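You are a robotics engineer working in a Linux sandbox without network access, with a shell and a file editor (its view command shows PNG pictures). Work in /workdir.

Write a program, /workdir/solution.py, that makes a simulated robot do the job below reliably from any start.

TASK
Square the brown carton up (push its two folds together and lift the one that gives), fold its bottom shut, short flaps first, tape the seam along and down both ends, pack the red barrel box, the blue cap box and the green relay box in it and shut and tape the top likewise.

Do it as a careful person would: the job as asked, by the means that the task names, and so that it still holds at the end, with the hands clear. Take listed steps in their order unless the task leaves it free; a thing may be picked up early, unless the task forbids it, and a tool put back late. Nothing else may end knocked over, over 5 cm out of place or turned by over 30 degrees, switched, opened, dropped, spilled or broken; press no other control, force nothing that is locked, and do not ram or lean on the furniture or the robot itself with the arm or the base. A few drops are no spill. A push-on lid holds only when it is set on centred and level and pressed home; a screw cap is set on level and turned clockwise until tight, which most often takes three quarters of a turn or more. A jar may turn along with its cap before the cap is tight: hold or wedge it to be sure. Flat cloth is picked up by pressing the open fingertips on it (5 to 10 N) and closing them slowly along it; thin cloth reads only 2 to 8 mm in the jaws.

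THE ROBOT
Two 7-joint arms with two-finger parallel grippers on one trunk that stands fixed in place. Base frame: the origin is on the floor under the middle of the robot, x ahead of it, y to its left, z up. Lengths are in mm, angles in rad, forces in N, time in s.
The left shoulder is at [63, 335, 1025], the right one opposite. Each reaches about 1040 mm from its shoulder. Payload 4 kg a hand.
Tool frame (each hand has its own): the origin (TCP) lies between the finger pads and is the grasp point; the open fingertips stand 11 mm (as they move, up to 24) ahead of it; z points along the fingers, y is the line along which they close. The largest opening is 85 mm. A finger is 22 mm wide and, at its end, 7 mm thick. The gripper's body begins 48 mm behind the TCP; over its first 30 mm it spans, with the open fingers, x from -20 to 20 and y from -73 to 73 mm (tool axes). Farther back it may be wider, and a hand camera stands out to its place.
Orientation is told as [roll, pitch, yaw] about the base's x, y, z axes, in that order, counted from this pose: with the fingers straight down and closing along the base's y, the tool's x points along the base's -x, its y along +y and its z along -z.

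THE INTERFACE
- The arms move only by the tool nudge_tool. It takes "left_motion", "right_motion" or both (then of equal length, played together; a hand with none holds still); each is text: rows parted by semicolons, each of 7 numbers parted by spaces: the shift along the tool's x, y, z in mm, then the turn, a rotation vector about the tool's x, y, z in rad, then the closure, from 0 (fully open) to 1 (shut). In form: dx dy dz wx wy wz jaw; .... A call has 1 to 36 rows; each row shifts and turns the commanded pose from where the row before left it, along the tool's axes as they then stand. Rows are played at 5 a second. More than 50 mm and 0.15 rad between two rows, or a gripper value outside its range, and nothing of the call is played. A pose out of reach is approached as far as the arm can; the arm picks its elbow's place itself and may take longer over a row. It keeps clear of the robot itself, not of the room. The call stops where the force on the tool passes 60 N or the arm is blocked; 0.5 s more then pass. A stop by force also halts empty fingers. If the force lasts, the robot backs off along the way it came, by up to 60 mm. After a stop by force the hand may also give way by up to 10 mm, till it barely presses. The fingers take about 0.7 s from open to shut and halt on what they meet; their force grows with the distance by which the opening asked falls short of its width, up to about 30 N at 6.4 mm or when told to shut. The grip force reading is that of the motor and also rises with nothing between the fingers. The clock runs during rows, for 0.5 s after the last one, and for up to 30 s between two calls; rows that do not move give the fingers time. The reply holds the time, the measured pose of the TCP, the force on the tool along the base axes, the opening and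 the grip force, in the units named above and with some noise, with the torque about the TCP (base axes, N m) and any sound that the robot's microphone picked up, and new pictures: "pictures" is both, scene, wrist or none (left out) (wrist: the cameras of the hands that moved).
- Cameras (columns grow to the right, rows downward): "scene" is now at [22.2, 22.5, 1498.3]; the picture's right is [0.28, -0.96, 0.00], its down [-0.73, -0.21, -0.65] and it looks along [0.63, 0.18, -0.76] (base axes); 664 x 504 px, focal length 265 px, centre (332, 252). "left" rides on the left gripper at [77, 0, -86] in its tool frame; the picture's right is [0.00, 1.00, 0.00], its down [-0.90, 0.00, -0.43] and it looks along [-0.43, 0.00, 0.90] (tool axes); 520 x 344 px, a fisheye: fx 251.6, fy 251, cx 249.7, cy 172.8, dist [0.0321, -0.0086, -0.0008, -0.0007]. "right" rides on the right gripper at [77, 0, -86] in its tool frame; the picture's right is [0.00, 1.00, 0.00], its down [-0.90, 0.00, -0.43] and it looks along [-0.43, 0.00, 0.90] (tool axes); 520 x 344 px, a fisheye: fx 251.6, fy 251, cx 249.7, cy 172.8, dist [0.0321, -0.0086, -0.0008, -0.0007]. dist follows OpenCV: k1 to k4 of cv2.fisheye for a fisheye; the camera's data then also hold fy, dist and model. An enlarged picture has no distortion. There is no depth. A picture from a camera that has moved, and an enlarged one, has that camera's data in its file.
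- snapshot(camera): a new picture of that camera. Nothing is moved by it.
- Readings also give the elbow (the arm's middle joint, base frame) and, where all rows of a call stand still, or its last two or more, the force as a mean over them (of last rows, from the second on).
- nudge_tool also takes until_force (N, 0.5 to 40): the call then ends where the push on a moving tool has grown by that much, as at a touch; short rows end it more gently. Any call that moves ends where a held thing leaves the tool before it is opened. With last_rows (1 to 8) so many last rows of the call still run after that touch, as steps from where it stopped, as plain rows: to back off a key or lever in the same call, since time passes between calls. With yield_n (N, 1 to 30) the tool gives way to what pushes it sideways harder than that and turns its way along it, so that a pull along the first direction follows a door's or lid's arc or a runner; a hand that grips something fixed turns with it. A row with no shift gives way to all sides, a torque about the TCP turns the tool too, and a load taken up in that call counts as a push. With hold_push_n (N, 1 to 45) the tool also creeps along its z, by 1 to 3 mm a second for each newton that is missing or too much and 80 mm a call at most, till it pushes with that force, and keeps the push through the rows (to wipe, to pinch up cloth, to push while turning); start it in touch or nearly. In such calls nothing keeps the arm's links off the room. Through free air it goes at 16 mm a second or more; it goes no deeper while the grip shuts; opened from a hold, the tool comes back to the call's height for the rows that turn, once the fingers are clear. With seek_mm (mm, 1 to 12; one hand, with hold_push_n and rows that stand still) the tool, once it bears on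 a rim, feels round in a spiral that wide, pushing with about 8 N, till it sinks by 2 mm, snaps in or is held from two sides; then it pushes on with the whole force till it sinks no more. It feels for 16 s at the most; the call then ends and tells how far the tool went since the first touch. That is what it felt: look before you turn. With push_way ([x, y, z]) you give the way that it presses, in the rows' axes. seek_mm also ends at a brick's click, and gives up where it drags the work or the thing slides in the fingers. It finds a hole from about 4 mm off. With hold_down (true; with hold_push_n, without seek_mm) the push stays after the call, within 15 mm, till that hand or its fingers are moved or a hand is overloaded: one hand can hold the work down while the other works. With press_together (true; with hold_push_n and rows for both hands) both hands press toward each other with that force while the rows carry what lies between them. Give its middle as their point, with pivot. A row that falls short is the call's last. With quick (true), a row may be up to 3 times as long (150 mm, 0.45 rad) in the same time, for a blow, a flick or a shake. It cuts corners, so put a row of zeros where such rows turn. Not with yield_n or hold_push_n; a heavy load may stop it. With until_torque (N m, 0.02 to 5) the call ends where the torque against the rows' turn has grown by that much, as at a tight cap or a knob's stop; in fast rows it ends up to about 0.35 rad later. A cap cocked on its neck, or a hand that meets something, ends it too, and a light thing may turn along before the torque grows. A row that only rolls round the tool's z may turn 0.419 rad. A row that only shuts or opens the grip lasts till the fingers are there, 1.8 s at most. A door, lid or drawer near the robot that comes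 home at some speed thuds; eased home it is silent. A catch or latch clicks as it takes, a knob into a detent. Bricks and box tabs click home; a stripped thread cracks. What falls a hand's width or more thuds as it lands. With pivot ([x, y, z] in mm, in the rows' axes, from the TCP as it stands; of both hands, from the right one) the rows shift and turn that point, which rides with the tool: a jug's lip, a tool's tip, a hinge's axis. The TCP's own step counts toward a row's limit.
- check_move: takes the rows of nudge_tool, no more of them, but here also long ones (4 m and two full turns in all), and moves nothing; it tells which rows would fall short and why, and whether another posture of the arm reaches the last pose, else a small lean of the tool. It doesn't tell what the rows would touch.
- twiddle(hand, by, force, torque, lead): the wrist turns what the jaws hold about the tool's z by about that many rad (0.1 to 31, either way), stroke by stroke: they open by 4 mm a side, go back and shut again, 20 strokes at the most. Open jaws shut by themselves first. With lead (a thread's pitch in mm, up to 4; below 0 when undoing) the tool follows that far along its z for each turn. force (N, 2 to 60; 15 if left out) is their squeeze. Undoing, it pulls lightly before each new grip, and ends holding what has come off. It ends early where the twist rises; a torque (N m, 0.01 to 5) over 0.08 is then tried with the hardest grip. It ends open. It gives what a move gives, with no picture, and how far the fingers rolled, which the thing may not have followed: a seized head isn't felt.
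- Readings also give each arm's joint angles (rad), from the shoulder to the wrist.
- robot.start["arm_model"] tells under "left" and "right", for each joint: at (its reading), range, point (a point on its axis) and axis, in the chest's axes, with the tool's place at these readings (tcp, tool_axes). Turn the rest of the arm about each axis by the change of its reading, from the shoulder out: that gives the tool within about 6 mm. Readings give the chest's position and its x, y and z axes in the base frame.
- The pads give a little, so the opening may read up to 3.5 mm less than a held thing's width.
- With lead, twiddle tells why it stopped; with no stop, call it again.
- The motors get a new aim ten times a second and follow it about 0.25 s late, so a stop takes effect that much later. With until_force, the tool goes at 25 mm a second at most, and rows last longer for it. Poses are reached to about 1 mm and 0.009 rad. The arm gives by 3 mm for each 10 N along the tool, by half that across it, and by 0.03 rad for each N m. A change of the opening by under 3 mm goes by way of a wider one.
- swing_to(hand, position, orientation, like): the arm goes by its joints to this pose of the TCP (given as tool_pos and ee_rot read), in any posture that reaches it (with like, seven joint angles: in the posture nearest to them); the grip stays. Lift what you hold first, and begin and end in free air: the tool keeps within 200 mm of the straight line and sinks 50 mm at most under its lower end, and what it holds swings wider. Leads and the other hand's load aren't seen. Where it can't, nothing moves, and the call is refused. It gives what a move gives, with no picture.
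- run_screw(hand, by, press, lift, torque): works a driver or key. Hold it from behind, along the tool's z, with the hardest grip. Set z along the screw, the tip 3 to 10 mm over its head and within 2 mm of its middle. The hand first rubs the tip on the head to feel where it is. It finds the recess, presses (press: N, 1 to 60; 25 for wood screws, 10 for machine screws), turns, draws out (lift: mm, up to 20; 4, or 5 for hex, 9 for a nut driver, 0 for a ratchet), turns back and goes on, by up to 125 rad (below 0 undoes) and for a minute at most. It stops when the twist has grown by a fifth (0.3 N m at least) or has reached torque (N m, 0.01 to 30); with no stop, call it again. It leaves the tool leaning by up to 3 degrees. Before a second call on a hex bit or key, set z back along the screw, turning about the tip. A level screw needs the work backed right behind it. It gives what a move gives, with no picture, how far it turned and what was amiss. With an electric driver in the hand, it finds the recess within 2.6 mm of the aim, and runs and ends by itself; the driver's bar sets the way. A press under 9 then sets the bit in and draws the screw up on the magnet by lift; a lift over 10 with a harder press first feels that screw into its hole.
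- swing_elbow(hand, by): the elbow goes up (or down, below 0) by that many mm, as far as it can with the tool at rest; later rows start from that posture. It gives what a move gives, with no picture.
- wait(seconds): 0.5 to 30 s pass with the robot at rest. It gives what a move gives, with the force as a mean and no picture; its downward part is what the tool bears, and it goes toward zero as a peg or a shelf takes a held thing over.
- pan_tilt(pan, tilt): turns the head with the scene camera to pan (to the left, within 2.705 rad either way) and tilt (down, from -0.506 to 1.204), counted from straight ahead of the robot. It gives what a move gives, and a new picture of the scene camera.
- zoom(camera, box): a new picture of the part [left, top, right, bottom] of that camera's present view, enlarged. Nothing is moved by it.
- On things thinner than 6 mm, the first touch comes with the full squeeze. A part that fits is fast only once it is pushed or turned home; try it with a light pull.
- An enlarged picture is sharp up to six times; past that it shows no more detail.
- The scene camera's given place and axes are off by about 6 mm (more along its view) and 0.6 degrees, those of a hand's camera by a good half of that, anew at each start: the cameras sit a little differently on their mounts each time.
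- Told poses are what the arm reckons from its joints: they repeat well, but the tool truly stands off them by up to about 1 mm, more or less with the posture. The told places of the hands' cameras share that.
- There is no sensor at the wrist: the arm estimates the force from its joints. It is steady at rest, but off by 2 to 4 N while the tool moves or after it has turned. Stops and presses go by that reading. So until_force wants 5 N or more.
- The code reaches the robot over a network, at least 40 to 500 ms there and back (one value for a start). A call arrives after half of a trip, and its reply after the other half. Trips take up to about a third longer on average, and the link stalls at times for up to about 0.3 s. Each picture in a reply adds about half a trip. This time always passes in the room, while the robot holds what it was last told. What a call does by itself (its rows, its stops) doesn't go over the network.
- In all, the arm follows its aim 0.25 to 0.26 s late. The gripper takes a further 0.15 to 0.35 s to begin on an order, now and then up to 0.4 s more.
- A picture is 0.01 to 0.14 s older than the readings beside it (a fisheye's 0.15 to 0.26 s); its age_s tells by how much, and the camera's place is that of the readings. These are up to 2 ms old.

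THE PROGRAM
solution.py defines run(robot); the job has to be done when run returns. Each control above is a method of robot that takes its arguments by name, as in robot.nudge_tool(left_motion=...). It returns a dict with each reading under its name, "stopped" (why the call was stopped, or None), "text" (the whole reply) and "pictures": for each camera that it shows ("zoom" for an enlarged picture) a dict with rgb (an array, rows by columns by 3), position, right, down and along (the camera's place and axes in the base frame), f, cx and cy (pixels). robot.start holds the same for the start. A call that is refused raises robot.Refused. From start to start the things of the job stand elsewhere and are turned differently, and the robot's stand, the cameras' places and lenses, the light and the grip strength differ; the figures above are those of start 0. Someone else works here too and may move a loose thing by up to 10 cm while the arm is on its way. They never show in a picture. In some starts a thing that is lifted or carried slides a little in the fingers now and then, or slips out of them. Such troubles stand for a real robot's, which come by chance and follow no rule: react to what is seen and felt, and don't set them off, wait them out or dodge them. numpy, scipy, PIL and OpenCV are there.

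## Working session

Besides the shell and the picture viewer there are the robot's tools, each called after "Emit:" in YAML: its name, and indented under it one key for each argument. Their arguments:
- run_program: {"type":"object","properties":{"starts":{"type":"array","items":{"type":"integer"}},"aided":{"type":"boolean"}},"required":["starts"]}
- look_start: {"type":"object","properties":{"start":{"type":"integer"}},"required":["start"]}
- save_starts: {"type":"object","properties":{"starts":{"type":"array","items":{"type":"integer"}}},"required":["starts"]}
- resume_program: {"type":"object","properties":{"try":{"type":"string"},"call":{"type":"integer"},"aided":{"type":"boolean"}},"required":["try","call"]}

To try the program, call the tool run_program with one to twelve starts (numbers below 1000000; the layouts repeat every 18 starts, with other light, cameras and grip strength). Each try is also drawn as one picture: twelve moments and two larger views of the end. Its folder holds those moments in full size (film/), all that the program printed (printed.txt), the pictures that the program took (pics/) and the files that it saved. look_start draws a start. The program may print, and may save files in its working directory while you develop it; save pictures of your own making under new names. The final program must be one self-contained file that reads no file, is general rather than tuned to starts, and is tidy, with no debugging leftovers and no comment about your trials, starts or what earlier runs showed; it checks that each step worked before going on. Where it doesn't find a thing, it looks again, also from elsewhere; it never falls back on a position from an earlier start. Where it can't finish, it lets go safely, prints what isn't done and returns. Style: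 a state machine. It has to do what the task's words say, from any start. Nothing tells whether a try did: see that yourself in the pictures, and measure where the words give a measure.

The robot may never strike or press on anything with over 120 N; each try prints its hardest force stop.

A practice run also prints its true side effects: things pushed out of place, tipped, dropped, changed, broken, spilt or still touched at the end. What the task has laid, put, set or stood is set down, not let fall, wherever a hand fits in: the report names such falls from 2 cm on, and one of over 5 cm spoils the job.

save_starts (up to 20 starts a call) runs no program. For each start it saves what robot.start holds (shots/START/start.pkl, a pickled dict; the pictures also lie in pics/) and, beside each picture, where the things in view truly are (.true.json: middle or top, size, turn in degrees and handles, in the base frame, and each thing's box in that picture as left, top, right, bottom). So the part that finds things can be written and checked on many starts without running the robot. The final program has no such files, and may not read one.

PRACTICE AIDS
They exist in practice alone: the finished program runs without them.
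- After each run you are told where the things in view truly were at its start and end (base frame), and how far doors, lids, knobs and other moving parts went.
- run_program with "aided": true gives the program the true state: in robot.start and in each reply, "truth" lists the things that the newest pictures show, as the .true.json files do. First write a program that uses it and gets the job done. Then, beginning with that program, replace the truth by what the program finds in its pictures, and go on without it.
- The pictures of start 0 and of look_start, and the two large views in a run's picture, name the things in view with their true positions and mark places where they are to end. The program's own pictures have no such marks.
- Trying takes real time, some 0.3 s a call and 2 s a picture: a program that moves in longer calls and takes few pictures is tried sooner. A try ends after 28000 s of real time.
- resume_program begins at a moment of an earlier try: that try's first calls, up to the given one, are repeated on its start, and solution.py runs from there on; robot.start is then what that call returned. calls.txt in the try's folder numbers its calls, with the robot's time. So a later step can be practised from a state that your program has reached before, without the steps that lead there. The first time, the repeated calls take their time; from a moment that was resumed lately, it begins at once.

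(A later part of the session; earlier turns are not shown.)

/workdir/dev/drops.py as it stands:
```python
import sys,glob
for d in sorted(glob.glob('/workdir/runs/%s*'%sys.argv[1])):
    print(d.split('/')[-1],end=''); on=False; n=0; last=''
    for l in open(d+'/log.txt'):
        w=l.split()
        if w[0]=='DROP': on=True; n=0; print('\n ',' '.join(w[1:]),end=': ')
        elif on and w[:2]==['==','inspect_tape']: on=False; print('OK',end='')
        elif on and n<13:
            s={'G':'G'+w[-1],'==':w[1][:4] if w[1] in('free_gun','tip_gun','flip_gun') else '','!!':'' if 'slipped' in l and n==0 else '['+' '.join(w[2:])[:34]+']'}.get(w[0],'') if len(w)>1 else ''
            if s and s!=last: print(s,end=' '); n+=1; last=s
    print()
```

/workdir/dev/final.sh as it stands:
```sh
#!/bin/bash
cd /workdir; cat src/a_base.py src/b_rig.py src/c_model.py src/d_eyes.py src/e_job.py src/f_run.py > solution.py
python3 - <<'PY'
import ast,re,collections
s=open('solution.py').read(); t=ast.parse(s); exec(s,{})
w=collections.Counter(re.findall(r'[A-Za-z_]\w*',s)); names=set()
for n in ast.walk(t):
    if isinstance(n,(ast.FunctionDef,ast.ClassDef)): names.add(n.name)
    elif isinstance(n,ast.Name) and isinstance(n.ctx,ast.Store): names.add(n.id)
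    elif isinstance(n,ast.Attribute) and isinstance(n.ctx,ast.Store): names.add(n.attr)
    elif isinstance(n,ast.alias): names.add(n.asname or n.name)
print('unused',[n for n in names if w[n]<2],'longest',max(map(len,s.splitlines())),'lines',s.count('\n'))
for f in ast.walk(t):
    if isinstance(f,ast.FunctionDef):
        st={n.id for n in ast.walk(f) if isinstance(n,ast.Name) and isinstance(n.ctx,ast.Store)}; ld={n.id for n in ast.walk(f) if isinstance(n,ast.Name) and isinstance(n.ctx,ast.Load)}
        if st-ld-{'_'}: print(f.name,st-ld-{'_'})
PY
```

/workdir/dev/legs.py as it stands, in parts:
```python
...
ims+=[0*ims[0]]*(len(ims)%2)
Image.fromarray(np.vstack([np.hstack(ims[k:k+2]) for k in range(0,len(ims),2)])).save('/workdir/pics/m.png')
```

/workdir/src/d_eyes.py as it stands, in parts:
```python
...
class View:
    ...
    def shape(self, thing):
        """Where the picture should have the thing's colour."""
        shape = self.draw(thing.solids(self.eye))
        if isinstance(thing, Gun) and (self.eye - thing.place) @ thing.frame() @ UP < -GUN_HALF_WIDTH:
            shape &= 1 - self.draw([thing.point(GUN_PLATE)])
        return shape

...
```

Emit:
run_program:
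  starts: [7214,7207,7201,7210,7211,7215,7204,7218]
  aided: true

```text
start 7214: the program ran to its end; ended at 606 s after 252 calls; force stops 0; side effects: none; picture: runs/101_start7214/film.png
truly, at the start (base frame, mm): brown carton middle [458.0, -50.0, 742.0], turned -99.0 degrees; red barrel box middle [501.0, 179.0, 755.0], turned 8.0 degrees; brown carton inside top [417.0, -44.0, 818.0], turned -99.0 degrees; blue cap box middle [470.0, 330.0, 758.0], turned 57.0 degrees; green relay box middle [652.0, 195.0, 756.0], turned 164.0 degrees; brown carton back top flap middle [520.0, -212.0, 751.0], turned to 0.0 degrees (shut 90.0, open 0.0); brown carton back wall middle [435.0, -198.0, 751.0], turned to 178.0 degrees (shut 90.0, open 0.0); brown carton front top flap middle [544.0, -64.0, 742.0], turned to 0.0 degrees (shut 90.0, open 0.0); brown carton left top flap middle [545.0, -29.0, 748.0], turned to 0.0 degrees (shut 90.0, open 0.0); brown carton left wall middle [464.0, -16.0, 748.0], turned to 2.0 degrees (shut 90.0, open 0.0); brown carton back bottom flap middle [349.0, -185.0, 751.0], turned to 0.0 degrees (shut 90.0, open 0.0); leaflet middle [772.0, -105.0, 873.0], turned -86.0 degrees; brown carton front bottom flap middle [373.0, -37.0, 742.0], turned to 0.0 degrees (shut 90.0, open 0.0); brown carton left bottom flap middle [383.0, -3.0, 748.0], turned to 0.0 degrees (shut 90.0, open 0.0); red tape gun middle [459.0, -431.0, 769.0], turned 10.0 degrees
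truly, at the end (base frame, mm): brown carton middle [357.0, 5.0, 864.0], turned -154.0 degrees; red barrel box middle [501.0, 179.0, 755.0], turned 8.0 degrees; brown carton inside top [391.0, -64.0, 906.0], turned -154.0 degrees; blue cap box middle [470.0, 330.0, 758.0], turned 57.0 degrees; green relay box middle [650.0, 195.0, 756.0], turned 163.0 degrees; brown carton back bottom flap middle [408.0, -107.0, 935.0], turned to 53.3 degrees (shut 90.0, open 0.0); brown carton back wall middle [422.0, -134.0, 864.0], turned to 91.1 degrees (shut 90.0, open 0.0); brown carton right bottom flap middle [323.0, -97.0, 907.0], turned to 91.9 degrees (shut 90.0, open 0.0); brown carton right wall middle [289.0, -113.0, 864.0], turned to 88.9 degrees (shut 90.0, open 0.0); brown carton front bottom flap middle [371.0, -22.0, 935.0], turned to 53.2 degrees (shut 90.0, open 0.0); brown carton left bottom flap middle [456.0, -32.0, 907.0], turned to 91.2 degrees (shut 90.0, open 0.0); brown carton back top flap middle [421.0, -134.0, 778.0], turned to 1.1 degrees (shut 90.0, open 0.0); brown carton left wall middle [490.0, -16.0, 864.0], turned to 88.9 degrees (shut 90.0, open 0.0); brown carton right top flap middle [289.0, -113.0, 782.0], turned to 0.0 degrees (shut 90.0, open 0.0)
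truly, parts that move: brown carton back top flap turns from 90 (shut) to 0 (open) degrees: 0 at the start, -0.1 to 1.7 on the way, 1.1 at the end; brown carton back wall turns from 90 (shut) to 0 (open) degrees: 178 at the start, 45 to 178 on the way, 91.1 at the end; brown carton front top flap turns from 90 (shut) to 0 (open) degrees: 0 at the start, -0.5 to 1.1 on the way, 1.1 at the end; brown carton left top flap turns from 90 (shut) to 0 (open) degrees: 0 at the start, -0.8 to 0 on the way, -0.8 at the end; brown carton left wall turns from 90 (shut) to 0 (open) degrees: 2 at the start, 2 to 135 on the way, 88.9 at the end; brown carton back bottom flap turns from 90 (shut) to 0 (open) degrees: 0 at the start, -0.4 to 90.4 on the way, 53.3 at the end; brown carton front bottom flap turns from 90 (shut) to 0 (open) degrees: 0 at the start, 0 to 90.4 on the way, 53.2 at the end; brown carton left bottom flap turns from 90 (shut) to 0 (open) degrees: 0 at the start, 0 to 151.1 on the way, 91.2 at the end

start 7207: the program ran to its end; ended at 706 s after 282 calls; force stops 0; side effects: none; picture: runs/101_start7207/film.png
truly, at the start (base frame, mm): brown carton middle [490.0, -67.0, 742.0], turned -98.0 degrees; red barrel box middle [333.0, 208.0, 755.0], turned 59.0 degrees; brown carton inside top [448.0, -62.0, 818.0], turned -98.0 degrees; blue cap box middle [597.0, 112.0, 758.0], turned -18.0 degrees; green relay box middle [452.0, 252.0, 756.0], turned -124.0 degrees; brown carton back wall middle [469.0, -216.0, 751.0], turned to 178.0 degrees (shut 90.0, open 0.0); brown carton back top flap middle [555.0, -228.0, 751.0], turned to 0.0 degrees (shut 90.0, open 0.0); brown carton back bottom flap middle [384.0, -204.0, 751.0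], turned to 0.0 degrees (shut 90.0, open 0.0); brown carton front top flap middle [575.0, -79.0, 742.0], turned to 0.0 degrees (shut 90.0, open 0.0); brown carton left wall middle [494.0, -33.0, 748.0], turned to 2.0 degrees (shut 90.0, open 0.0); brown carton left top flap middle [576.0, -44.0, 748.0], turned to 0.0 degrees (shut 90.0, open 0.0); brown carton front bottom flap middle [404.0, -56.0, 742.0], turned to 0.0 degrees (shut 90.0, open 0.0); brown carton left bottom flap middle [413.0, -22.0, 748.0], turned to 0.0 degrees (shut 90.0, open 0.0); red tape gun middle [459.0, -431.0, 769.0], turned 10.0 degrees; leaflet middle [791.0, -39.0, 873.0], turned -85.0 degrees
truly, at the end (base frame, mm): brown carton middle [331.0, -23.0, 864.0], turned -154.0 degrees; red barrel box middle [333.0, 208.0, 755.0], turned 59.0 degrees; brown carton inside top [365.0, -92.0, 906.0], turned -154.0 degrees; blue cap box middle [597.0, 112.0, 758.0], turned -18.0 degrees; green relay box middle [452.0, 252.0, 756.0], turned -124.0 degrees; brown carton back bottom flap middle [385.0, -134.0, 935.0], turned to 53.3 degrees (shut 90.0, open 0.0); brown carton back wall middle [398.0, -161.0, 864.0], turned to 90.2 degrees (shut 90.0, open 0.0); brown carton right bottom flap middle [298.0, -124.0, 909.0], turned to 88.6 degrees (shut 90.0, open 0.0); brown carton left bottom flap middle [431.0, -60.0, 907.0], turned to 91.1 degrees (shut 90.0, open 0.0); brown carton front bottom flap middle [345.0, -50.0, 935.0], turned to 53.3 degrees (shut 90.0, open 0.0); brown carton right wall middle [264.0, -141.0, 864.0], turned to 89.8 degrees (shut 90.0, open 0.0); brown carton back top flap middle [398.0, -161.0, 778.0], turned to 1.1 degrees (shut 90.0, open 0.0); brown carton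 left wall middle [465.0, -43.0, 864.0], turned to 89.8 degrees (shut 90.0, open 0.0); red tape gun middle [657.0, -168.0, 817.0], turned -160.0 degrees; brown carton right top flap middle [264.0, -141.0, 782.0], turned to 0.0 degrees (shut 90.0, open 0.0); brown carton left top flap middle [464.0, -44.0, 782.0], turned to 1.4 degrees (shut 90.0, open 0.0)
truly, parts that move: brown carton back wall turns from 90 (shut) to 0 (open) degrees: 178 at the start, 45 to 178 on the way, 90.2 at the end; brown carton back top flap turns from 90 (shut) to 0 (open) degrees: 0 at the start, -0.3 to 1.7 on the way, 1.1 at the end; brown carton back bottom flap turns from 90 (shut) to 0 (open) degrees: 0 at the start, -0.2 to 90.3 on the way, 53.3 at the end; brown carton front top flap turns from 90 (shut) to 0 (open) degrees: 0 at the start, 0 to 1 on the way, 0.7 at the end; brown carton left wall turns from 90 (shut) to 0 (open) degrees: 2 at the start, 2 to 135 on the way, 89.8 at the end; brown carton left top flap turns from 90 (shut) to 0 (open) degrees: 0 at the start, 0 to 8.5 on the way, 1.4 at the end; brown carton front bottom flap turns from 90 (shut) to 0 (open) degrees: 0 at the start, -0.1 to 90.3 on the way, 53.3 at the end; brown carton left bottom flap turns from 90 (shut) to 0 (open) degrees: 0 at the start, 0 to 150.7 on the way, 91.1 at the end

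start 7201: the program ran to its end; ended at 1797 s after 807 calls; force stops 0; side effects: none; picture: runs/101_start7201/film.png
truly, at the start (base frame, mm): brown carton middle [529.0, 109.0, 742.0], turned -77.0 degrees; red barrel box middle [394.0, 294.0, 755.0], turned 75.0 degrees; brown carton inside top [488.0, 100.0, 818.0], turned -77.0 degrees; blue cap box middle [565.0, 398.0, 758.0], turned -170.0 degrees; green relay box middle [695.0, 322.0, 756.0], turned 142.0 degrees; brown carton back bottom flap middle [478.0, -56.0, 751.0], turned to 0.0 degrees (shut 90.0, open 0.0); brown carton front bottom flap middle [445.0, 90.0, 742.0], turned to 0.0 degrees (shut 90.0, open 0.0); brown carton left bottom flap middle [441.0, 125.0, 748.0], turned to 0.0 degrees (shut 90.0, open 0.0); brown carton back wall middle [562.0, -37.0, 751.0], turned to 178.0 degrees (shut 90.0, open 0.0); brown carton left wall middle [521.0, 143.0, 748.0], turned to 2.0 degrees (shut 90.0, open 0.0); brown carton back top flap middle [647.0, -18.0, 751.0], turned to 0.0 degrees (shut 90.0, open 0.0); brown carton front top flap middle [613.0, 128.0, 742.0], turned to 0.0 degrees (shut 90.0, open 0.0); brown carton left top flap middle [602.0, 161.0, 748.0], turned to 0.0 degrees (shut 90.0, open 0.0); leaflet middle [787.0, 38.0, 873.0], turned -79.0 degrees
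truly, at the end (base frame, mm): brown carton middle [405.0, -11.0, 790.0], turned 14.0 degrees; red barrel box middle [348.0, -104.0, 762.0], turned -74.0 degrees; brown carton inside top [424.0, -85.0, 748.0], turned 14.0 degrees; blue cap box middle [502.0, -66.0, 765.0], turned 103.0 degrees; green relay box middle [427.0, -85.0, 760.0], turned 105.0 degrees; red tape gun middle [510.0, -379.0, 769.0], turned 10.0 degrees; brown carton back top flap middle [434.0, -123.0, 838.0], turned to 90.2 degrees (shut 90.0, open 0.0); brown carton back wall middle [444.0, -160.0, 790.0], turned to 90.3 degrees (shut 90.0, open 0.0); brown carton left top flap middle [353.0, -104.0, 834.0], turned to 90.0 degrees (shut 90.0, open 0.0); brown carton right top flap middle [496.0, -67.0, 834.0], turned to 90.0 degrees (shut 90.0, open 0.0); brown carton front top flap middle [415.0, -48.0, 838.0], turned to 90.3 degrees (shut 90.0, open 0.0); brown carton left wall middle [316.0, -113.0, 790.0], turned to 89.7 degrees (shut 90.0, open 0.0); brown carton back bottom flap middle [434.0, -123.0, 742.0], turned to 90.1 degrees (shut 90.0, open 0.0); brown carton left bottom flap middle [353.0, -104.0, 745.0], turned to 89.7 degrees (shut 90.0, open 0.0); brown carton right wall middle [533.0, -58.0, 790.0], turned to 89.7 degrees (shut 90.0, open 0.0); wide-bore barrel middle [500.0, -610.0, 752.0], turned -90.0 degrees
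truly, parts that move: brown carton back bottom flap turns from 90 (shut) to 0 (open) degrees: 0 at the start, 0 to 90.3 on the way, 90.1 at the end; brown carton front bottom flap turns from 90 (shut) to 0 (open) degrees: 0 at the start, 0 to 90.4 on the way, 90.1 at the end; brown carton left bottom flap turns from 90 (shut) to 0 (open) degrees: 0 at the start, -0.4 to 149.4 on the way, 89.7 at the end; brown carton back wall turns from 90 (shut) to 0 (open) degrees: 178 at the start, 45 to 178 on the way, 90.3 at the end; brown carton left wall turns from 90 (shut) to 0 (open) degrees: 2 at the start, 2 to 135 on the way, 89.7 at the end; brown carton back top flap turns from 90 (shut) to 0 (open) degrees: 0 at the start, -1.5 to 90.3 on the way, 90.2 at the end; brown carton front top flap turns from 90 (shut) to 0 (open) degrees: 0 at the start, -2.3 to 90.3 on the way, 90.3 at the end; brown carton left top flap turns from 90 (shut) to 0 (open) degrees: 0 at the start, 0 to 126.3 on the way, 90 at the end

start 7210: the program ran to its end; ended at 811 s after 413 calls; force stops 0; side effects: w gun on the floor; picture: runs/101_start7210/film.png
truly, at the start (base frame, mm): brown carton middle [626.0, -5.0, 742.0], turned -74.0 degrees; red barrel box middle [527.0, 199.0, 755.0], turned -140.0 degrees; brown carton inside top [586.0, -16.0, 818.0], turned -74.0 degrees; blue cap box middle [683.0, 193.0, 758.0], turned 76.0 degrees; green relay box middle [681.0, 364.0, 756.0], turned 117.0 degrees; brown carton back bottom flap middle [583.0, -172.0, 751.0], turned to 0.0 degrees (shut 90.0, open 0.0); brown carton front bottom flap middle [543.0, -28.0, 742.0], turned to 0.0 degrees (shut 90.0, open 0.0); brown carton left bottom flap middle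 [537.0, 7.0, 748.0], turned to 0.0 degrees (shut 90.0, open 0.0); brown carton back wall middle [666.0, -149.0, 751.0], turned to 178.0 degrees (shut 90.0, open 0.0); brown carton left wall middle [617.0, 29.0, 748.0], turned to 2.0 degrees (shut 90.0, open 0.0); brown carton left top flap middle [696.0, 51.0, 748.0], turned to 0.0 degrees (shut 90.0, open 0.0); brown carton back top flap middle [749.0, -126.0, 751.0], turned to 0.0 degrees (shut 90.0, open 0.0); brown carton front top flap middle [709.0, 19.0, 742.0], turned to 0.0 degrees (shut 90.0, open 0.0)
truly, at the end (base frame, mm): brown carton middle [581.0, 2.0, 864.0], turned 171.0 degrees; red barrel box middle [527.0, 199.0, 755.0], turned -140.0 degrees; brown carton inside top [570.0, -74.0, 906.0], turned 171.0 degrees; blue cap box middle [683.0, 193.0, 758.0], turned 76.0 degrees; green relay box middle [681.0, 364.0, 756.0], turned 117.0 degrees; brown carton back bottom flap middle [562.0, -120.0, 935.0], turned to 53.2 degrees (shut 90.0, open 0.0); brown carton back wall middle [558.0, -150.0, 864.0], turned to 90.1 degrees (shut 90.0, open 0.0); brown carton right bottom flap middle [497.0, -63.0, 910.0], turned to 87.2 degrees (shut 90.0, open 0.0); brown carton right wall middle [459.0, -57.0, 864.0], turned to 89.9 degrees (shut 90.0, open 0.0); brown carton front bottom flap middle [577.0, -28.0, 935.0], turned to 53.1 degrees (shut 90.0, open 0.0); brown carton left bottom flap middle [643.0, -85.0, 904.0], turned to 96.7 degrees (shut 90.0, open 0.0); brown carton back top flap middle [558.0, -149.0, 778.0], turned to 1.4 degrees (shut 90.0, open 0.0); brown carton left wall middle [680.0, -91.0, 864.0], turned to 89.9 degrees (shut 90.0, open 0.0); brown carton right top flap middle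 [459.0, -57.0, 782.0], turned to 0.0 degrees (shut 90.0, open 0.0)
truly, parts that move: brown carton back bottom flap turns from 90 (shut) to 0 (open) degrees: 0 at the start, 0 to 90.3 on the way, 53.2 at the end; brown carton front bottom flap turns from 90 (shut) to 0 (open) degrees: 0 at the start, -0.3 to 90.3 on the way, 53.1 at the end; brown carton left bottom flap turns from 90 (shut) to 0 (open) degrees: 0 at the start, 0 to 160.6 on the way, 96.7 at the end; brown carton back wall turns from 90 (shut) to 0 (open) degrees: 178 at the start, 45 to 178 on the way, 90.1 at the end; brown carton left wall turns from 90 (shut) to 0 (open) degrees: 2 at the start, 2 to 135 on the way, 89.9 at the end; brown carton left top flap turns from 90 (shut) to 0 (open) degrees: 0 at the start, 0 to 0 on the way, 0 at the end; brown carton back top flap turns from 90 (shut) to 0 (open) degrees: 0 at the start, 0 to 2.4 on the way, 1.4 at the end; brown carton front top flap turns from 90 (shut) to 0 (open) degrees: 0 at the start, 0 to 1.9 on the way, 0.8 at the end

start 7211: the program ran to its end; ended at 915 s after 380 calls; force stops 0; side effects: none; picture: runs/101_start7211/film.png
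truly, at the start (base frame, mm): brown carton middle [575.0, 83.0, 742.0], turned -88.0 degrees; red barrel box middle [414.0, 363.0, 755.0], turned 124.0 degrees; brown carton inside top [533.0, 82.0, 818.0], turned -88.0 degrees; blue cap box middle [538.0, 273.0, 758.0], turned -45.0 degrees; green relay box middle [631.0, 391.0, 756.0], turned 80.0 degrees; brown carton back bottom flap middle [493.0, -69.0, 751.0], turned to 0.0 degrees (shut 90.0, open 0.0); brown carton front bottom flap middle [489.0, 81.0, 742.0], turned to 0.0 degrees (shut 90.0, open 0.0); brown carton left bottom flap middle [492.0, 116.0, 748.0], turned to 0.0 degrees (shut 90.0, open 0.0); brown carton back wall middle [580.0, -67.0, 751.0], turned to 178.0 degrees (shut 90.0, open 0.0); brown carton left wall middle [574.0, 118.0, 748.0], turned to 2.0 degrees (shut 90.0, open 0.0); brown carton back top flap middle [666.0, -64.0, 751.0], turned to 0.0 degrees (shut 90.0, open 0.0); brown carton front top flap middle [662.0, 86.0, 742.0], turned to 0.0 degrees (shut 90.0, open 0.0); brown carton left top flap middle [657.0, 121.0, 748.0], turned to 0.0 degrees (shut 90.0, open 0.0)
truly, at the end (base frame, mm): brown carton middle [447.0, 30.0, 864.0], turned -163.0 degrees; red barrel box middle [414.0, 363.0, 755.0], turned 124.0 degrees; brown carton inside top [469.0, -44.0, 906.0], turned -163.0 degrees; blue cap box middle [538.0, 273.0, 758.0], turned -45.0 degrees; green relay box middle [631.0, 391.0, 756.0], turned 80.0 degrees; brown carton back bottom flap middle [478.0, -82.0, 912.0], turned to 90.3 degrees (shut 90.0, open 0.0); brown carton back wall middle [489.0, -118.0, 864.0], turned to 91.4 degrees (shut 90.0, open 0.0); brown carton right bottom flap middle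 [398.0, -67.0, 907.0], turned to 92.1 degrees (shut 90.0, open 0.0); brown carton right wall middle [361.0, -78.0, 864.0], turned to 88.6 degrees (shut 90.0, open 0.0); brown carton front bottom flap middle [458.0, -7.0, 912.0], turned to 90.4 degrees (shut 90.0, open 0.0); brown carton left bottom flap middle [538.0, -21.0, 908.0], turned to 90.8 degrees (shut 90.0, open 0.0); brown carton back top flap middle [489.0, -117.0, 778.0], turned to 1.6 degrees (shut 90.0, open 0.0); wide-bore barrel middle [550.0, -560.0, 752.0], turned -90.0 degrees; brown carton right top flap middle [361.0, -77.0, 782.0], turned to 0.0 degrees (shut 90.0, open 0.0); red tape gun middle [633.0, -112.0, 769.0], turned -139.0 degrees; brown carton left wall middle [575.0, -11.0, 864.0], turned to 88.6 degrees (shut 90.0, open 0.0)
truly, parts that move: brown carton back bottom flap turns from 90 (shut) to 0 (open) degrees: 0 at the start, -0.1 to 90.4 on the way, 90.3 at the end; brown carton front bottom flap turns from 90 (shut) to 0 (open) degrees: 0 at the start, -0.4 to 90.4 on the way, 90.4 at the end; brown carton left bottom flap turns from 90 (shut) to 0 (open) degrees: 0 at the start, -0.1 to 145.7 on the way, 90.8 at the end; brown carton back wall turns from 90 (shut) to 0 (open) degrees: 178 at the start, 45 to 178 on the way, 91.4 at the end; brown carton left wall turns from 90 (shut) to 0 (open) degrees: 2 at the start, 2 to 135 on the way, 88.6 at the end; brown carton back top flap turns from 90 (shut) to 0 (open) degrees: 0 at the start, 0 to 3.3 on the way, 1.6 at the end; brown carton front top flap turns from 90 (shut) to 0 (open) degrees: 0 at the start, -1.2 to 1.2 on the way, 0.4 at the end; brown carton left top flap turns from 90 (shut) to 0 (open) degrees: 0 at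 the start, 0 to 0 on the way, 0 at the end

start 7215: the program ran to its end; ended at 996 s after 385 calls; force stops 0; side effects: none; picture: runs/101_start7215/film.png
truly, at the start (base frame, mm): brown carton middle [580.0, 37.0, 742.0], turned -104.0 degrees; red barrel box middle [504.0, 275.0, 755.0], turned -138.0 degrees; brown carton inside top [539.0, 47.0, 818.0], turned -104.0 degrees; blue cap box middle [727.0, 192.0, 758.0], turned -81.0 degrees; green relay box middle [621.0, 336.0, 756.0], turned 100.0 degrees; brown carton back bottom flap middle [460.0, -87.0, 751.0], turned to 0.0 degrees (shut 90.0, open 0.0); brown carton back wall middle [543.0, -108.0, 751.0], turned to 178.0 degrees (shut 90.0, open 0.0); brown carton front bottom flap middle [496.0, 58.0, 742.0], turned to 0.0 degrees (shut 90.0, open 0.0); brown carton back top flap middle [627.0, -130.0, 751.0], turned to 0.0 degrees (shut 90.0, open 0.0); brown carton left bottom flap middle [509.0, 91.0, 748.0], turned to 0.0 degrees (shut 90.0, open 0.0); brown carton left wall middle [589.0, 71.0, 748.0], turned to 2.0 degrees (shut 90.0, open 0.0); brown carton front top flap middle [664.0, 16.0, 742.0], turned to 0.0 degrees (shut 90.0, open 0.0); brown carton left top flap middle [669.0, 51.0, 748.0], turned to 0.0 degrees (shut 90.0, open 0.0); red tape gun middle [559.0, -431.0, 769.0], turned 10.0 degrees
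truly, at the end (base frame, mm): brown carton middle [418.0, 52.0, 864.0], turned -155.0 degrees; red barrel box middle [504.0, 275.0, 755.0], turned -138.0 degrees; brown carton inside top [450.0, -18.0, 906.0], turned -155.0 degrees; blue cap box middle [727.0, 192.0, 758.0], turned -81.0 degrees; green relay box middle [621.0, 336.0, 756.0], turned 100.0 degrees; brown carton back bottom flap middle [467.0, -52.0, 912.0], turned to 90.2 degrees (shut 90.0, open 0.0); brown carton back wall middle [483.0, -87.0, 864.0], turned to 89.6 degrees (shut 90.0, open 0.0); brown carton right bottom flap middle [383.0, -48.0, 906.0], turned to 92.8 degrees (shut 90.0, open 0.0); brown carton right wall middle [349.0, -64.0, 864.0], turned to 90.4 degrees (shut 90.0, open 0.0); brown carton front bottom flap middle [434.0, 18.0, 912.0], turned to 90.5 degrees (shut 90.0, open 0.0); red tape gun middle [532.0, -135.0, 769.0], turned -157.0 degrees; brown carton left bottom flap middle [517.0, 13.0, 907.0], turned to 92.4 degrees (shut 90.0, open 0.0); brown carton left wall middle [552.0, 29.0, 864.0], turned to 90.4 degrees (shut 90.0, open 0.0); brown carton back top flap middle [483.0, -87.0, 778.0], turned to 0.6 degrees (shut 90.0, open 0.0); brown carton right top flap middle [349.0, -64.0, 782.0], turned to 0.1 degrees (shut 90.0, open 0.0); brown carton front top flap middle [418.0, 52.0, 778.0], turned to 0.1 degrees (shut 90.0, open 0.0)
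truly, parts that move: brown carton back bottom flap turns from 90 (shut) to 0 (open) degrees: 0 at the start, -0.3 to 90.5 on the way, 90.2 at the end; brown carton back wall turns from 90 (shut) to 0 (open) degrees: 178 at the start, 45 to 178 on the way, 89.6 at the end; brown carton front bottom flap turns from 90 (shut) to 0 (open) degrees: 0 at the start, 0 to 90.5 on the way, 90.5 at the end; brown carton back top flap turns from 90 (shut) to 0 (open) degrees: 0 at the start, 0 to 2.5 on the way, 0.6 at the end; brown carton left bottom flap turns from 90 (shut) to 0 (open) degrees: 0 at the start, -0.1 to 153.8 on the way, 92.4 at the end; brown carton left wall turns from 90 (shut) to 0 (open) degrees: 2 at the start, 2 to 135 on the way, 90.4 at the end; brown carton front top flap turns from 90 (shut) to 0 (open) degrees: 0 at the start, -1.9 to 1.1 on the way, 0.1 at the end; brown carton left top flap turns from 90 (shut) to 0 (open) degrees: 0 at the start, 0 to 24.8 on the way, 8.7 at the end

start 7204: the program ran to its end; ended at 588 s after 223 calls; force stops 0; side effects: none; picture: runs/101_start7204/film.png
truly, at the start (base frame, mm): brown carton middle [535.0, 33.0, 742.0], turned -113.0 degrees; red barrel box middle [441.0, 229.0, 755.0], turned 166.0 degrees; brown carton inside top [496.0, 50.0, 818.0], turned -113.0 degrees; blue cap box middle [605.0, 215.0, 758.0], turned 99.0 degrees; green relay box middle [744.0, 297.0, 756.0], turned -71.0 degrees; brown carton back wall middle [477.0, -104.0, 751.0], turned to 178.0 degrees (shut 90.0, open 0.0); brown carton back bottom flap middle [397.0, -71.0, 751.0], turned to 0.0 degrees (shut 90.0, open 0.0); brown carton back top flap middle [556.0, -138.0, 751.0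], turned to 0.0 degrees (shut 90.0, open 0.0); brown carton front bottom flap middle [456.0, 67.0, 742.0], turned to 0.0 degrees (shut 90.0, open 0.0); brown carton left wall middle [549.0, 66.0, 748.0], turned to 2.0 degrees (shut 90.0, open 0.0); brown carton left bottom flap middle [473.0, 98.0, 748.0], turned to 0.0 degrees (shut 90.0, open 0.0); brown carton front top flap middle [615.0, 0.0, 742.0], turned to 0.0 degrees (shut 90.0, open 0.0); brown carton left top flap middle [625.0, 34.0, 748.0], turned to 0.0 degrees (shut 90.0, open 0.0); leaflet middle [840.0, -31.0, 873.0], turned -83.0 degrees; red tape gun middle [559.0, -431.0, 769.0], turned 10.0 degrees
truly, at the end (base frame, mm): brown carton middle [477.0, 28.0, 864.0], turned -173.0 degrees; red barrel box middle [441.0, 229.0, 755.0], turned 166.0 degrees; brown carton inside top [487.0, -49.0, 906.0], turned -173.0 degrees; blue cap box middle [605.0, 215.0, 758.0], turned 99.0 degrees; green relay box middle [744.0, 297.0, 756.0], turned -71.0 degrees; brown carton back bottom flap middle [491.0, -95.0, 935.0], turned to 53.3 degrees (shut 90.0, open 0.0); brown carton back wall middle [495.0, -125.0, 864.0], turned to 90.9 degrees (shut 90.0, open 0.0); brown carton right bottom flap middle [413.0, -59.0, 908.0], turned to 89.6 degrees (shut 90.0, open 0.0); brown carton right wall middle [375.0, -63.0, 864.0], turned to 89.1 degrees (shut 90.0, open 0.0); brown carton left bottom flap middle [559.0, -39.0, 908.0], turned to 90.0 degrees (shut 90.0, open 0.0); brown carton front bottom flap middle [481.0, -3.0, 935.0], turned to 53.1 degrees (shut 90.0, open 0.0); brown carton back top flap middle [495.0, -125.0, 778.0], turned to 0.7 degrees (shut 90.0, open 0.0); brown carton left wall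 middle [597.0, -34.0, 864.0], turned to 89.1 degrees (shut 90.0, open 0.0); brown carton right top flap middle [375.0, -63.0, 782.0], turned to -0.0 degrees (shut 90.0, open 0.0); red tape gun middle [665.0, -137.0, 769.0], turned -140.0 degrees
truly, parts that move: brown carton back wall turns from 90 (shut) to 0 (open) degrees: 178 at the start, 45 to 178 on the way, 90.9 at the end; brown carton back bottom flap turns from 90 (shut) to 0 (open) degrees: 0 at the start, 0 to 90.3 on the way, 53.3 at the end; brown carton back top flap turns from 90 (shut) to 0 (open) degrees: 0 at the start, -0.4 to 4.3 on the way, 0.7 at the end; brown carton front bottom flap turns from 90 (shut) to 0 (open) degrees: 0 at the start, -0.1 to 90.3 on the way, 53.1 at the end; brown carton left wall turns from 90 (shut) to 0 (open) degrees: 2 at the start, 2 to 135 on the way, 89.1 at the end; brown carton left bottom flap turns from 90 (shut) to 0 (open) degrees: 0 at the start, 0 to 148.6 on the way, 90 at the end; brown carton front top flap turns from 90 (shut) to 0 (open) degrees: 0 at the start, 0 to 1.3 on the way, 0.7 at the end; brown carton left top flap turns from 90 (shut) to 0 (open) degrees: 0 at the start, 0 to 0 on the way, 0 at the end

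start 7218: the program ran to its end; ended at 1021 s after 489 calls; force stops 0; side effects: none; picture: runs/101_start7218/film.png
truly, at the start (base frame, mm): brown carton middle [595.0, 85.0, 742.0], turned -90.0 degrees; red barrel box middle [557.0, 268.0, 755.0], turned 126.0 degrees; brown carton inside top [553.0, 85.0, 818.0], turned -90.0 degrees; blue cap box middle [609.0, 408.0, 758.0], turned -42.0 degrees; green relay box middle [746.0, 320.0, 756.0], turned -67.0 degrees; brown carton back bottom flap middle [509.0, -65.0, 751.0], turned to 0.0 degrees (shut 90.0, open 0.0); brown carton front bottom flap middle [509.0, 85.0, 742.0], turned to 0.0 degrees (shut 90.0, open 0.0); brown carton left bottom flap middle [513.0, 120.0, 748.0], turned to 0.0 degrees (shut 90.0, open 0.0); brown carton back wall middle [595.0, -65.0, 751.0], turned to 178.0 degrees (shut 90.0, open 0.0); brown carton left wall middle [595.0, 120.0, 748.0], turned to 2.0 degrees (shut 90.0, open 0.0); brown carton back top flap middle [681.0, -65.0, 751.0], turned to 0.0 degrees (shut 90.0, open 0.0); brown carton front top flap middle [681.0, 85.0, 742.0], turned to 0.0 degrees (shut 90.0, open 0.0); brown carton left top flap middle [677.0, 120.0, 748.0], turned to 0.0 degrees (shut 90.0, open 0.0)
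truly, at the end (base frame, mm): brown carton middle [532.0, 59.0, 864.0], turned 178.0 degrees; red barrel box middle [557.0, 268.0, 755.0], turned 126.0 degrees; brown carton inside top [529.0, -18.0, 906.0], turned 178.0 degrees; blue cap box middle [609.0, 408.0, 758.0], turned -42.0 degrees; green relay box middle [746.0, 320.0, 756.0], turned -67.0 degrees; brown carton back bottom flap middle [522.0, -64.0, 935.0], turned to 53.3 degrees (shut 90.0, open 0.0); brown carton back wall middle [521.0, -95.0, 864.0], turned to 92.1 degrees (shut 90.0, open 0.0); brown carton front bottom flap middle [531.0, 28.0, 935.0], turned to 53.3 degrees (shut 90.0, open 0.0); brown carton right bottom flap middle [453.0, -17.0, 907.0], turned to 91.6 degrees (shut 90.0, open 0.0); brown carton right wall middle [415.0, -14.0, 864.0], turned to 87.9 degrees (shut 90.0, open 0.0); brown carton left bottom flap middle [600.0, -20.0, 908.0], turned to 90.2 degrees (shut 90.0, open 0.0); brown carton back top flap middle [521.0, -94.0, 778.0], turned to 1.3 degrees (shut 90.0, open 0.0); wide-bore barrel middle [600.0, -560.0, 752.0], turned -90.0 degrees; brown carton front top flap middle [532.0, 58.0, 778.0], turned to 0.6 degrees (shut 90.0, open 0.0); brown carton left wall middle [638.0, -22.0, 864.0], turned to 87.9 degrees (shut 90.0, open 0.0)
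truly, parts that move: brown carton back bottom flap turns from 90 (shut) to 0 (open) degrees: 0 at the start, 0 to 90.3 on the way, 53.3 at the end; brown carton front bottom flap turns from 90 (shut) to 0 (open) degrees: 0 at the start, -0.4 to 90.3 on the way, 53.3 at the end; brown carton left bottom flap turns from 90 (shut) to 0 (open) degrees: 0 at the start, -0.3 to 149.6 on the way, 90.2 at the end; brown carton back wall turns from 90 (shut) to 0 (open) degrees: 178 at the start, 45.6 to 178 on the way, 92.1 at the end; brown carton left wall turns from 90 (shut) to 0 (open) degrees: 2 at the start, 2 to 134.4 on the way, 87.9 at the end; brown carton back top flap turns from 90 (shut) to 0 (open) degrees: 0 at the start, -0.2 to 1.5 on the way, 1.3 at the end; brown carton front top flap turns from 90 (shut) to 0 (open) degrees: 0 at the start, 0 to 1.3 on the way, 0.6 at the end; brown carton left top flap turns from 90 (shut) to 0 (open) degrees: 0 at the start, 0 to 1.6 on the way, 1.6 at the end
```

```bash
cd /workdir && dev/final.sh; python3 dev/drops.py 101; for s in 7214 7207 7210 7211 7215 7204 7218; do ls runs/101_start$s/film/11*; done > /tmp/f; python3 - <<'E'
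import cv2,numpy as np
ims=[]
for f in open('/tmp/f').read().split():
    im=cv2.imread('/workdir/'+f); h,w=im.shape[:2]; im=cv2.resize(im[int(h*.25):int(h*.85),int(w*.25):int(w*.85)],(440,334),interpolation=cv2.INTER_CUBIC); cv2.putText(im,f[14:18],(5,20),0,.7,(0,255,255),2); ims.append(im)
ims+= [ims[0]*0]*(9-len(ims))
cv2.imwrite('/workdir/pics/m.png',np.vstack([np.hstack(ims[i:i+3]) for i in (0,3,6)]))
E
```

```text
unused [] longest 120 lines 1609
101_start7201
  take_gun 0 33/36 521,-253,958: [the tape gun has slid in the finge] G553,-367,10,0,0 OK
  tape 1 5/14 576,-166,1146: [the tape gun has slid in the finge] 
  lay_gun_down 2 4/5 505,-248,959: G552,-368,11,0,0 OK
  tape 1 7/14 578,-137,1071: G556,-220,97,251,60 [the tape gun has moved @593] G543,-188,-65,271,26 G504,-381,10,270,-21 tip_ G510,-486,-39,0,0 OK
  take_gun 0 30/36 511,-250,941: [the tape gun has slid in the finge] 
  lay_gun_down 1 3/5 505,-248,984: G510,-185,-65,271,30 G504,-384,8,270,-21 tip_ G506,-489,-44,0,0 OK
101_start7204
  tape 0 6/12 578,-261,1068: [stopped (left hand): the held thin] G597,-157,3,238,46 [the tape gun has moved @200] G572,-154,-2,120,-6 [stopped in row 2 (right hand): the] G557,-149,-2,120,3 [stopped in row 3 (right hand): the] [done: tape the bottom, pack the re] 
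101_start7207
  tape 3 7/7 629,25,1000: 
  tape 1 1/1 627,25,1000: [the tape gun has slid in the finge] 
  lay_gun_down 1 6/17 589,-185,1077: G648,-163,-145,270,50 [the tape gun is not well between t] G648,-163,-145,270,50 [the tape gun is not well between t] G647,-163,-145,270,50 [the tape gun is not well between t] [done: tape the bottom, pack the re] 
101_start7210
  tape 0 1/12 577,-277,998: [stopped (left hand): the held thin] G503,-293,145,180,-3 G654,-383,45,180,-3 G656,-380,9,180,-3 flip G524,-398,25,0,0 OK
  take_gun 0 35/35 572,-279,984: [the tape gun is not to be seen @31] [the tape gun is not to be seen @34] [the tape gun is not to be seen @37] [the tape gun is not to be seen @41] [done: tape the bottom, pack the re] 
101_start7211
  take_gun 0 28/36 548,-238,947: 
  take_gun 0 7/9 565,-258,976: G638,-250,-114,180,-3 G638,-251,-113,180,-3 G559,-329,-14,180,-3 G561,-330,10,180,-3 flip [the load slipped out of the right ] G523,-345,11,180,-3 G561,-330,10,180,-3 flip G523,-350,26,0,0 OK
  lay_gun_down 1 16/16 543,-232,1054: G554,-124,10,212,53 [the tape gun has moved @347] G513,-125,0,120,14 [stopped in row 5 (right hand): the] G515,-125,-1,122,12 [stopped in row 4 (right hand): the] G513,-128,-1,116,12 [stopped in row 4 (right hand): the] [done: tape the bottom, pack the re] 
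101_start7214
  tape 2 3/5 569,8,1109: G693,101,-110,270,-21 [stopped in row 2 (right hand): the] G692,101,-110,270,-21 [stopped in row 2 (right hand): the] G693,101,-109,270,-21 [stopped in row 2 (right hand): the] G693,101,-109,270,-21 [stopped in row 2 (right hand): the] [done: tape the bottom, pack the re] 
101_start7215
  take_gun 0 36/36 559,-266,967: [the tape gun has slid in the finge] OK
  tape 3 5/7 734,-53,1024: G764,-129,87,0,0 OK
  lay_gun_down 1 13/16 500,-264,1063: G453,-153,-8,266,56 [the tape gun has moved @351] G454,-152,-7,264,56 [the tape gun has moved @361] G454,-152,-7,268,56 [the tape gun has moved @371] G454,-152,-7,266,56 [the tape gun has moved @381] [done: tape the bottom, pack the re] 
101_start7218
  tape 0 11/13 611,-218,1126: G696,-300,203,180,-3 G611,-330,303,180,-3 G611,-331,370,180,-3 flip G525,-352,386,0,0 OK
  tape 2 2/5 732,-43,1118: [stopped (left hand): the held thin] [the tape gun is not to be seen @35] [the tape gun is not to be seen @40] G802,31,606,0,0 [the tape gun has moved @484] [done: tape the bottom, pack the re] 
```

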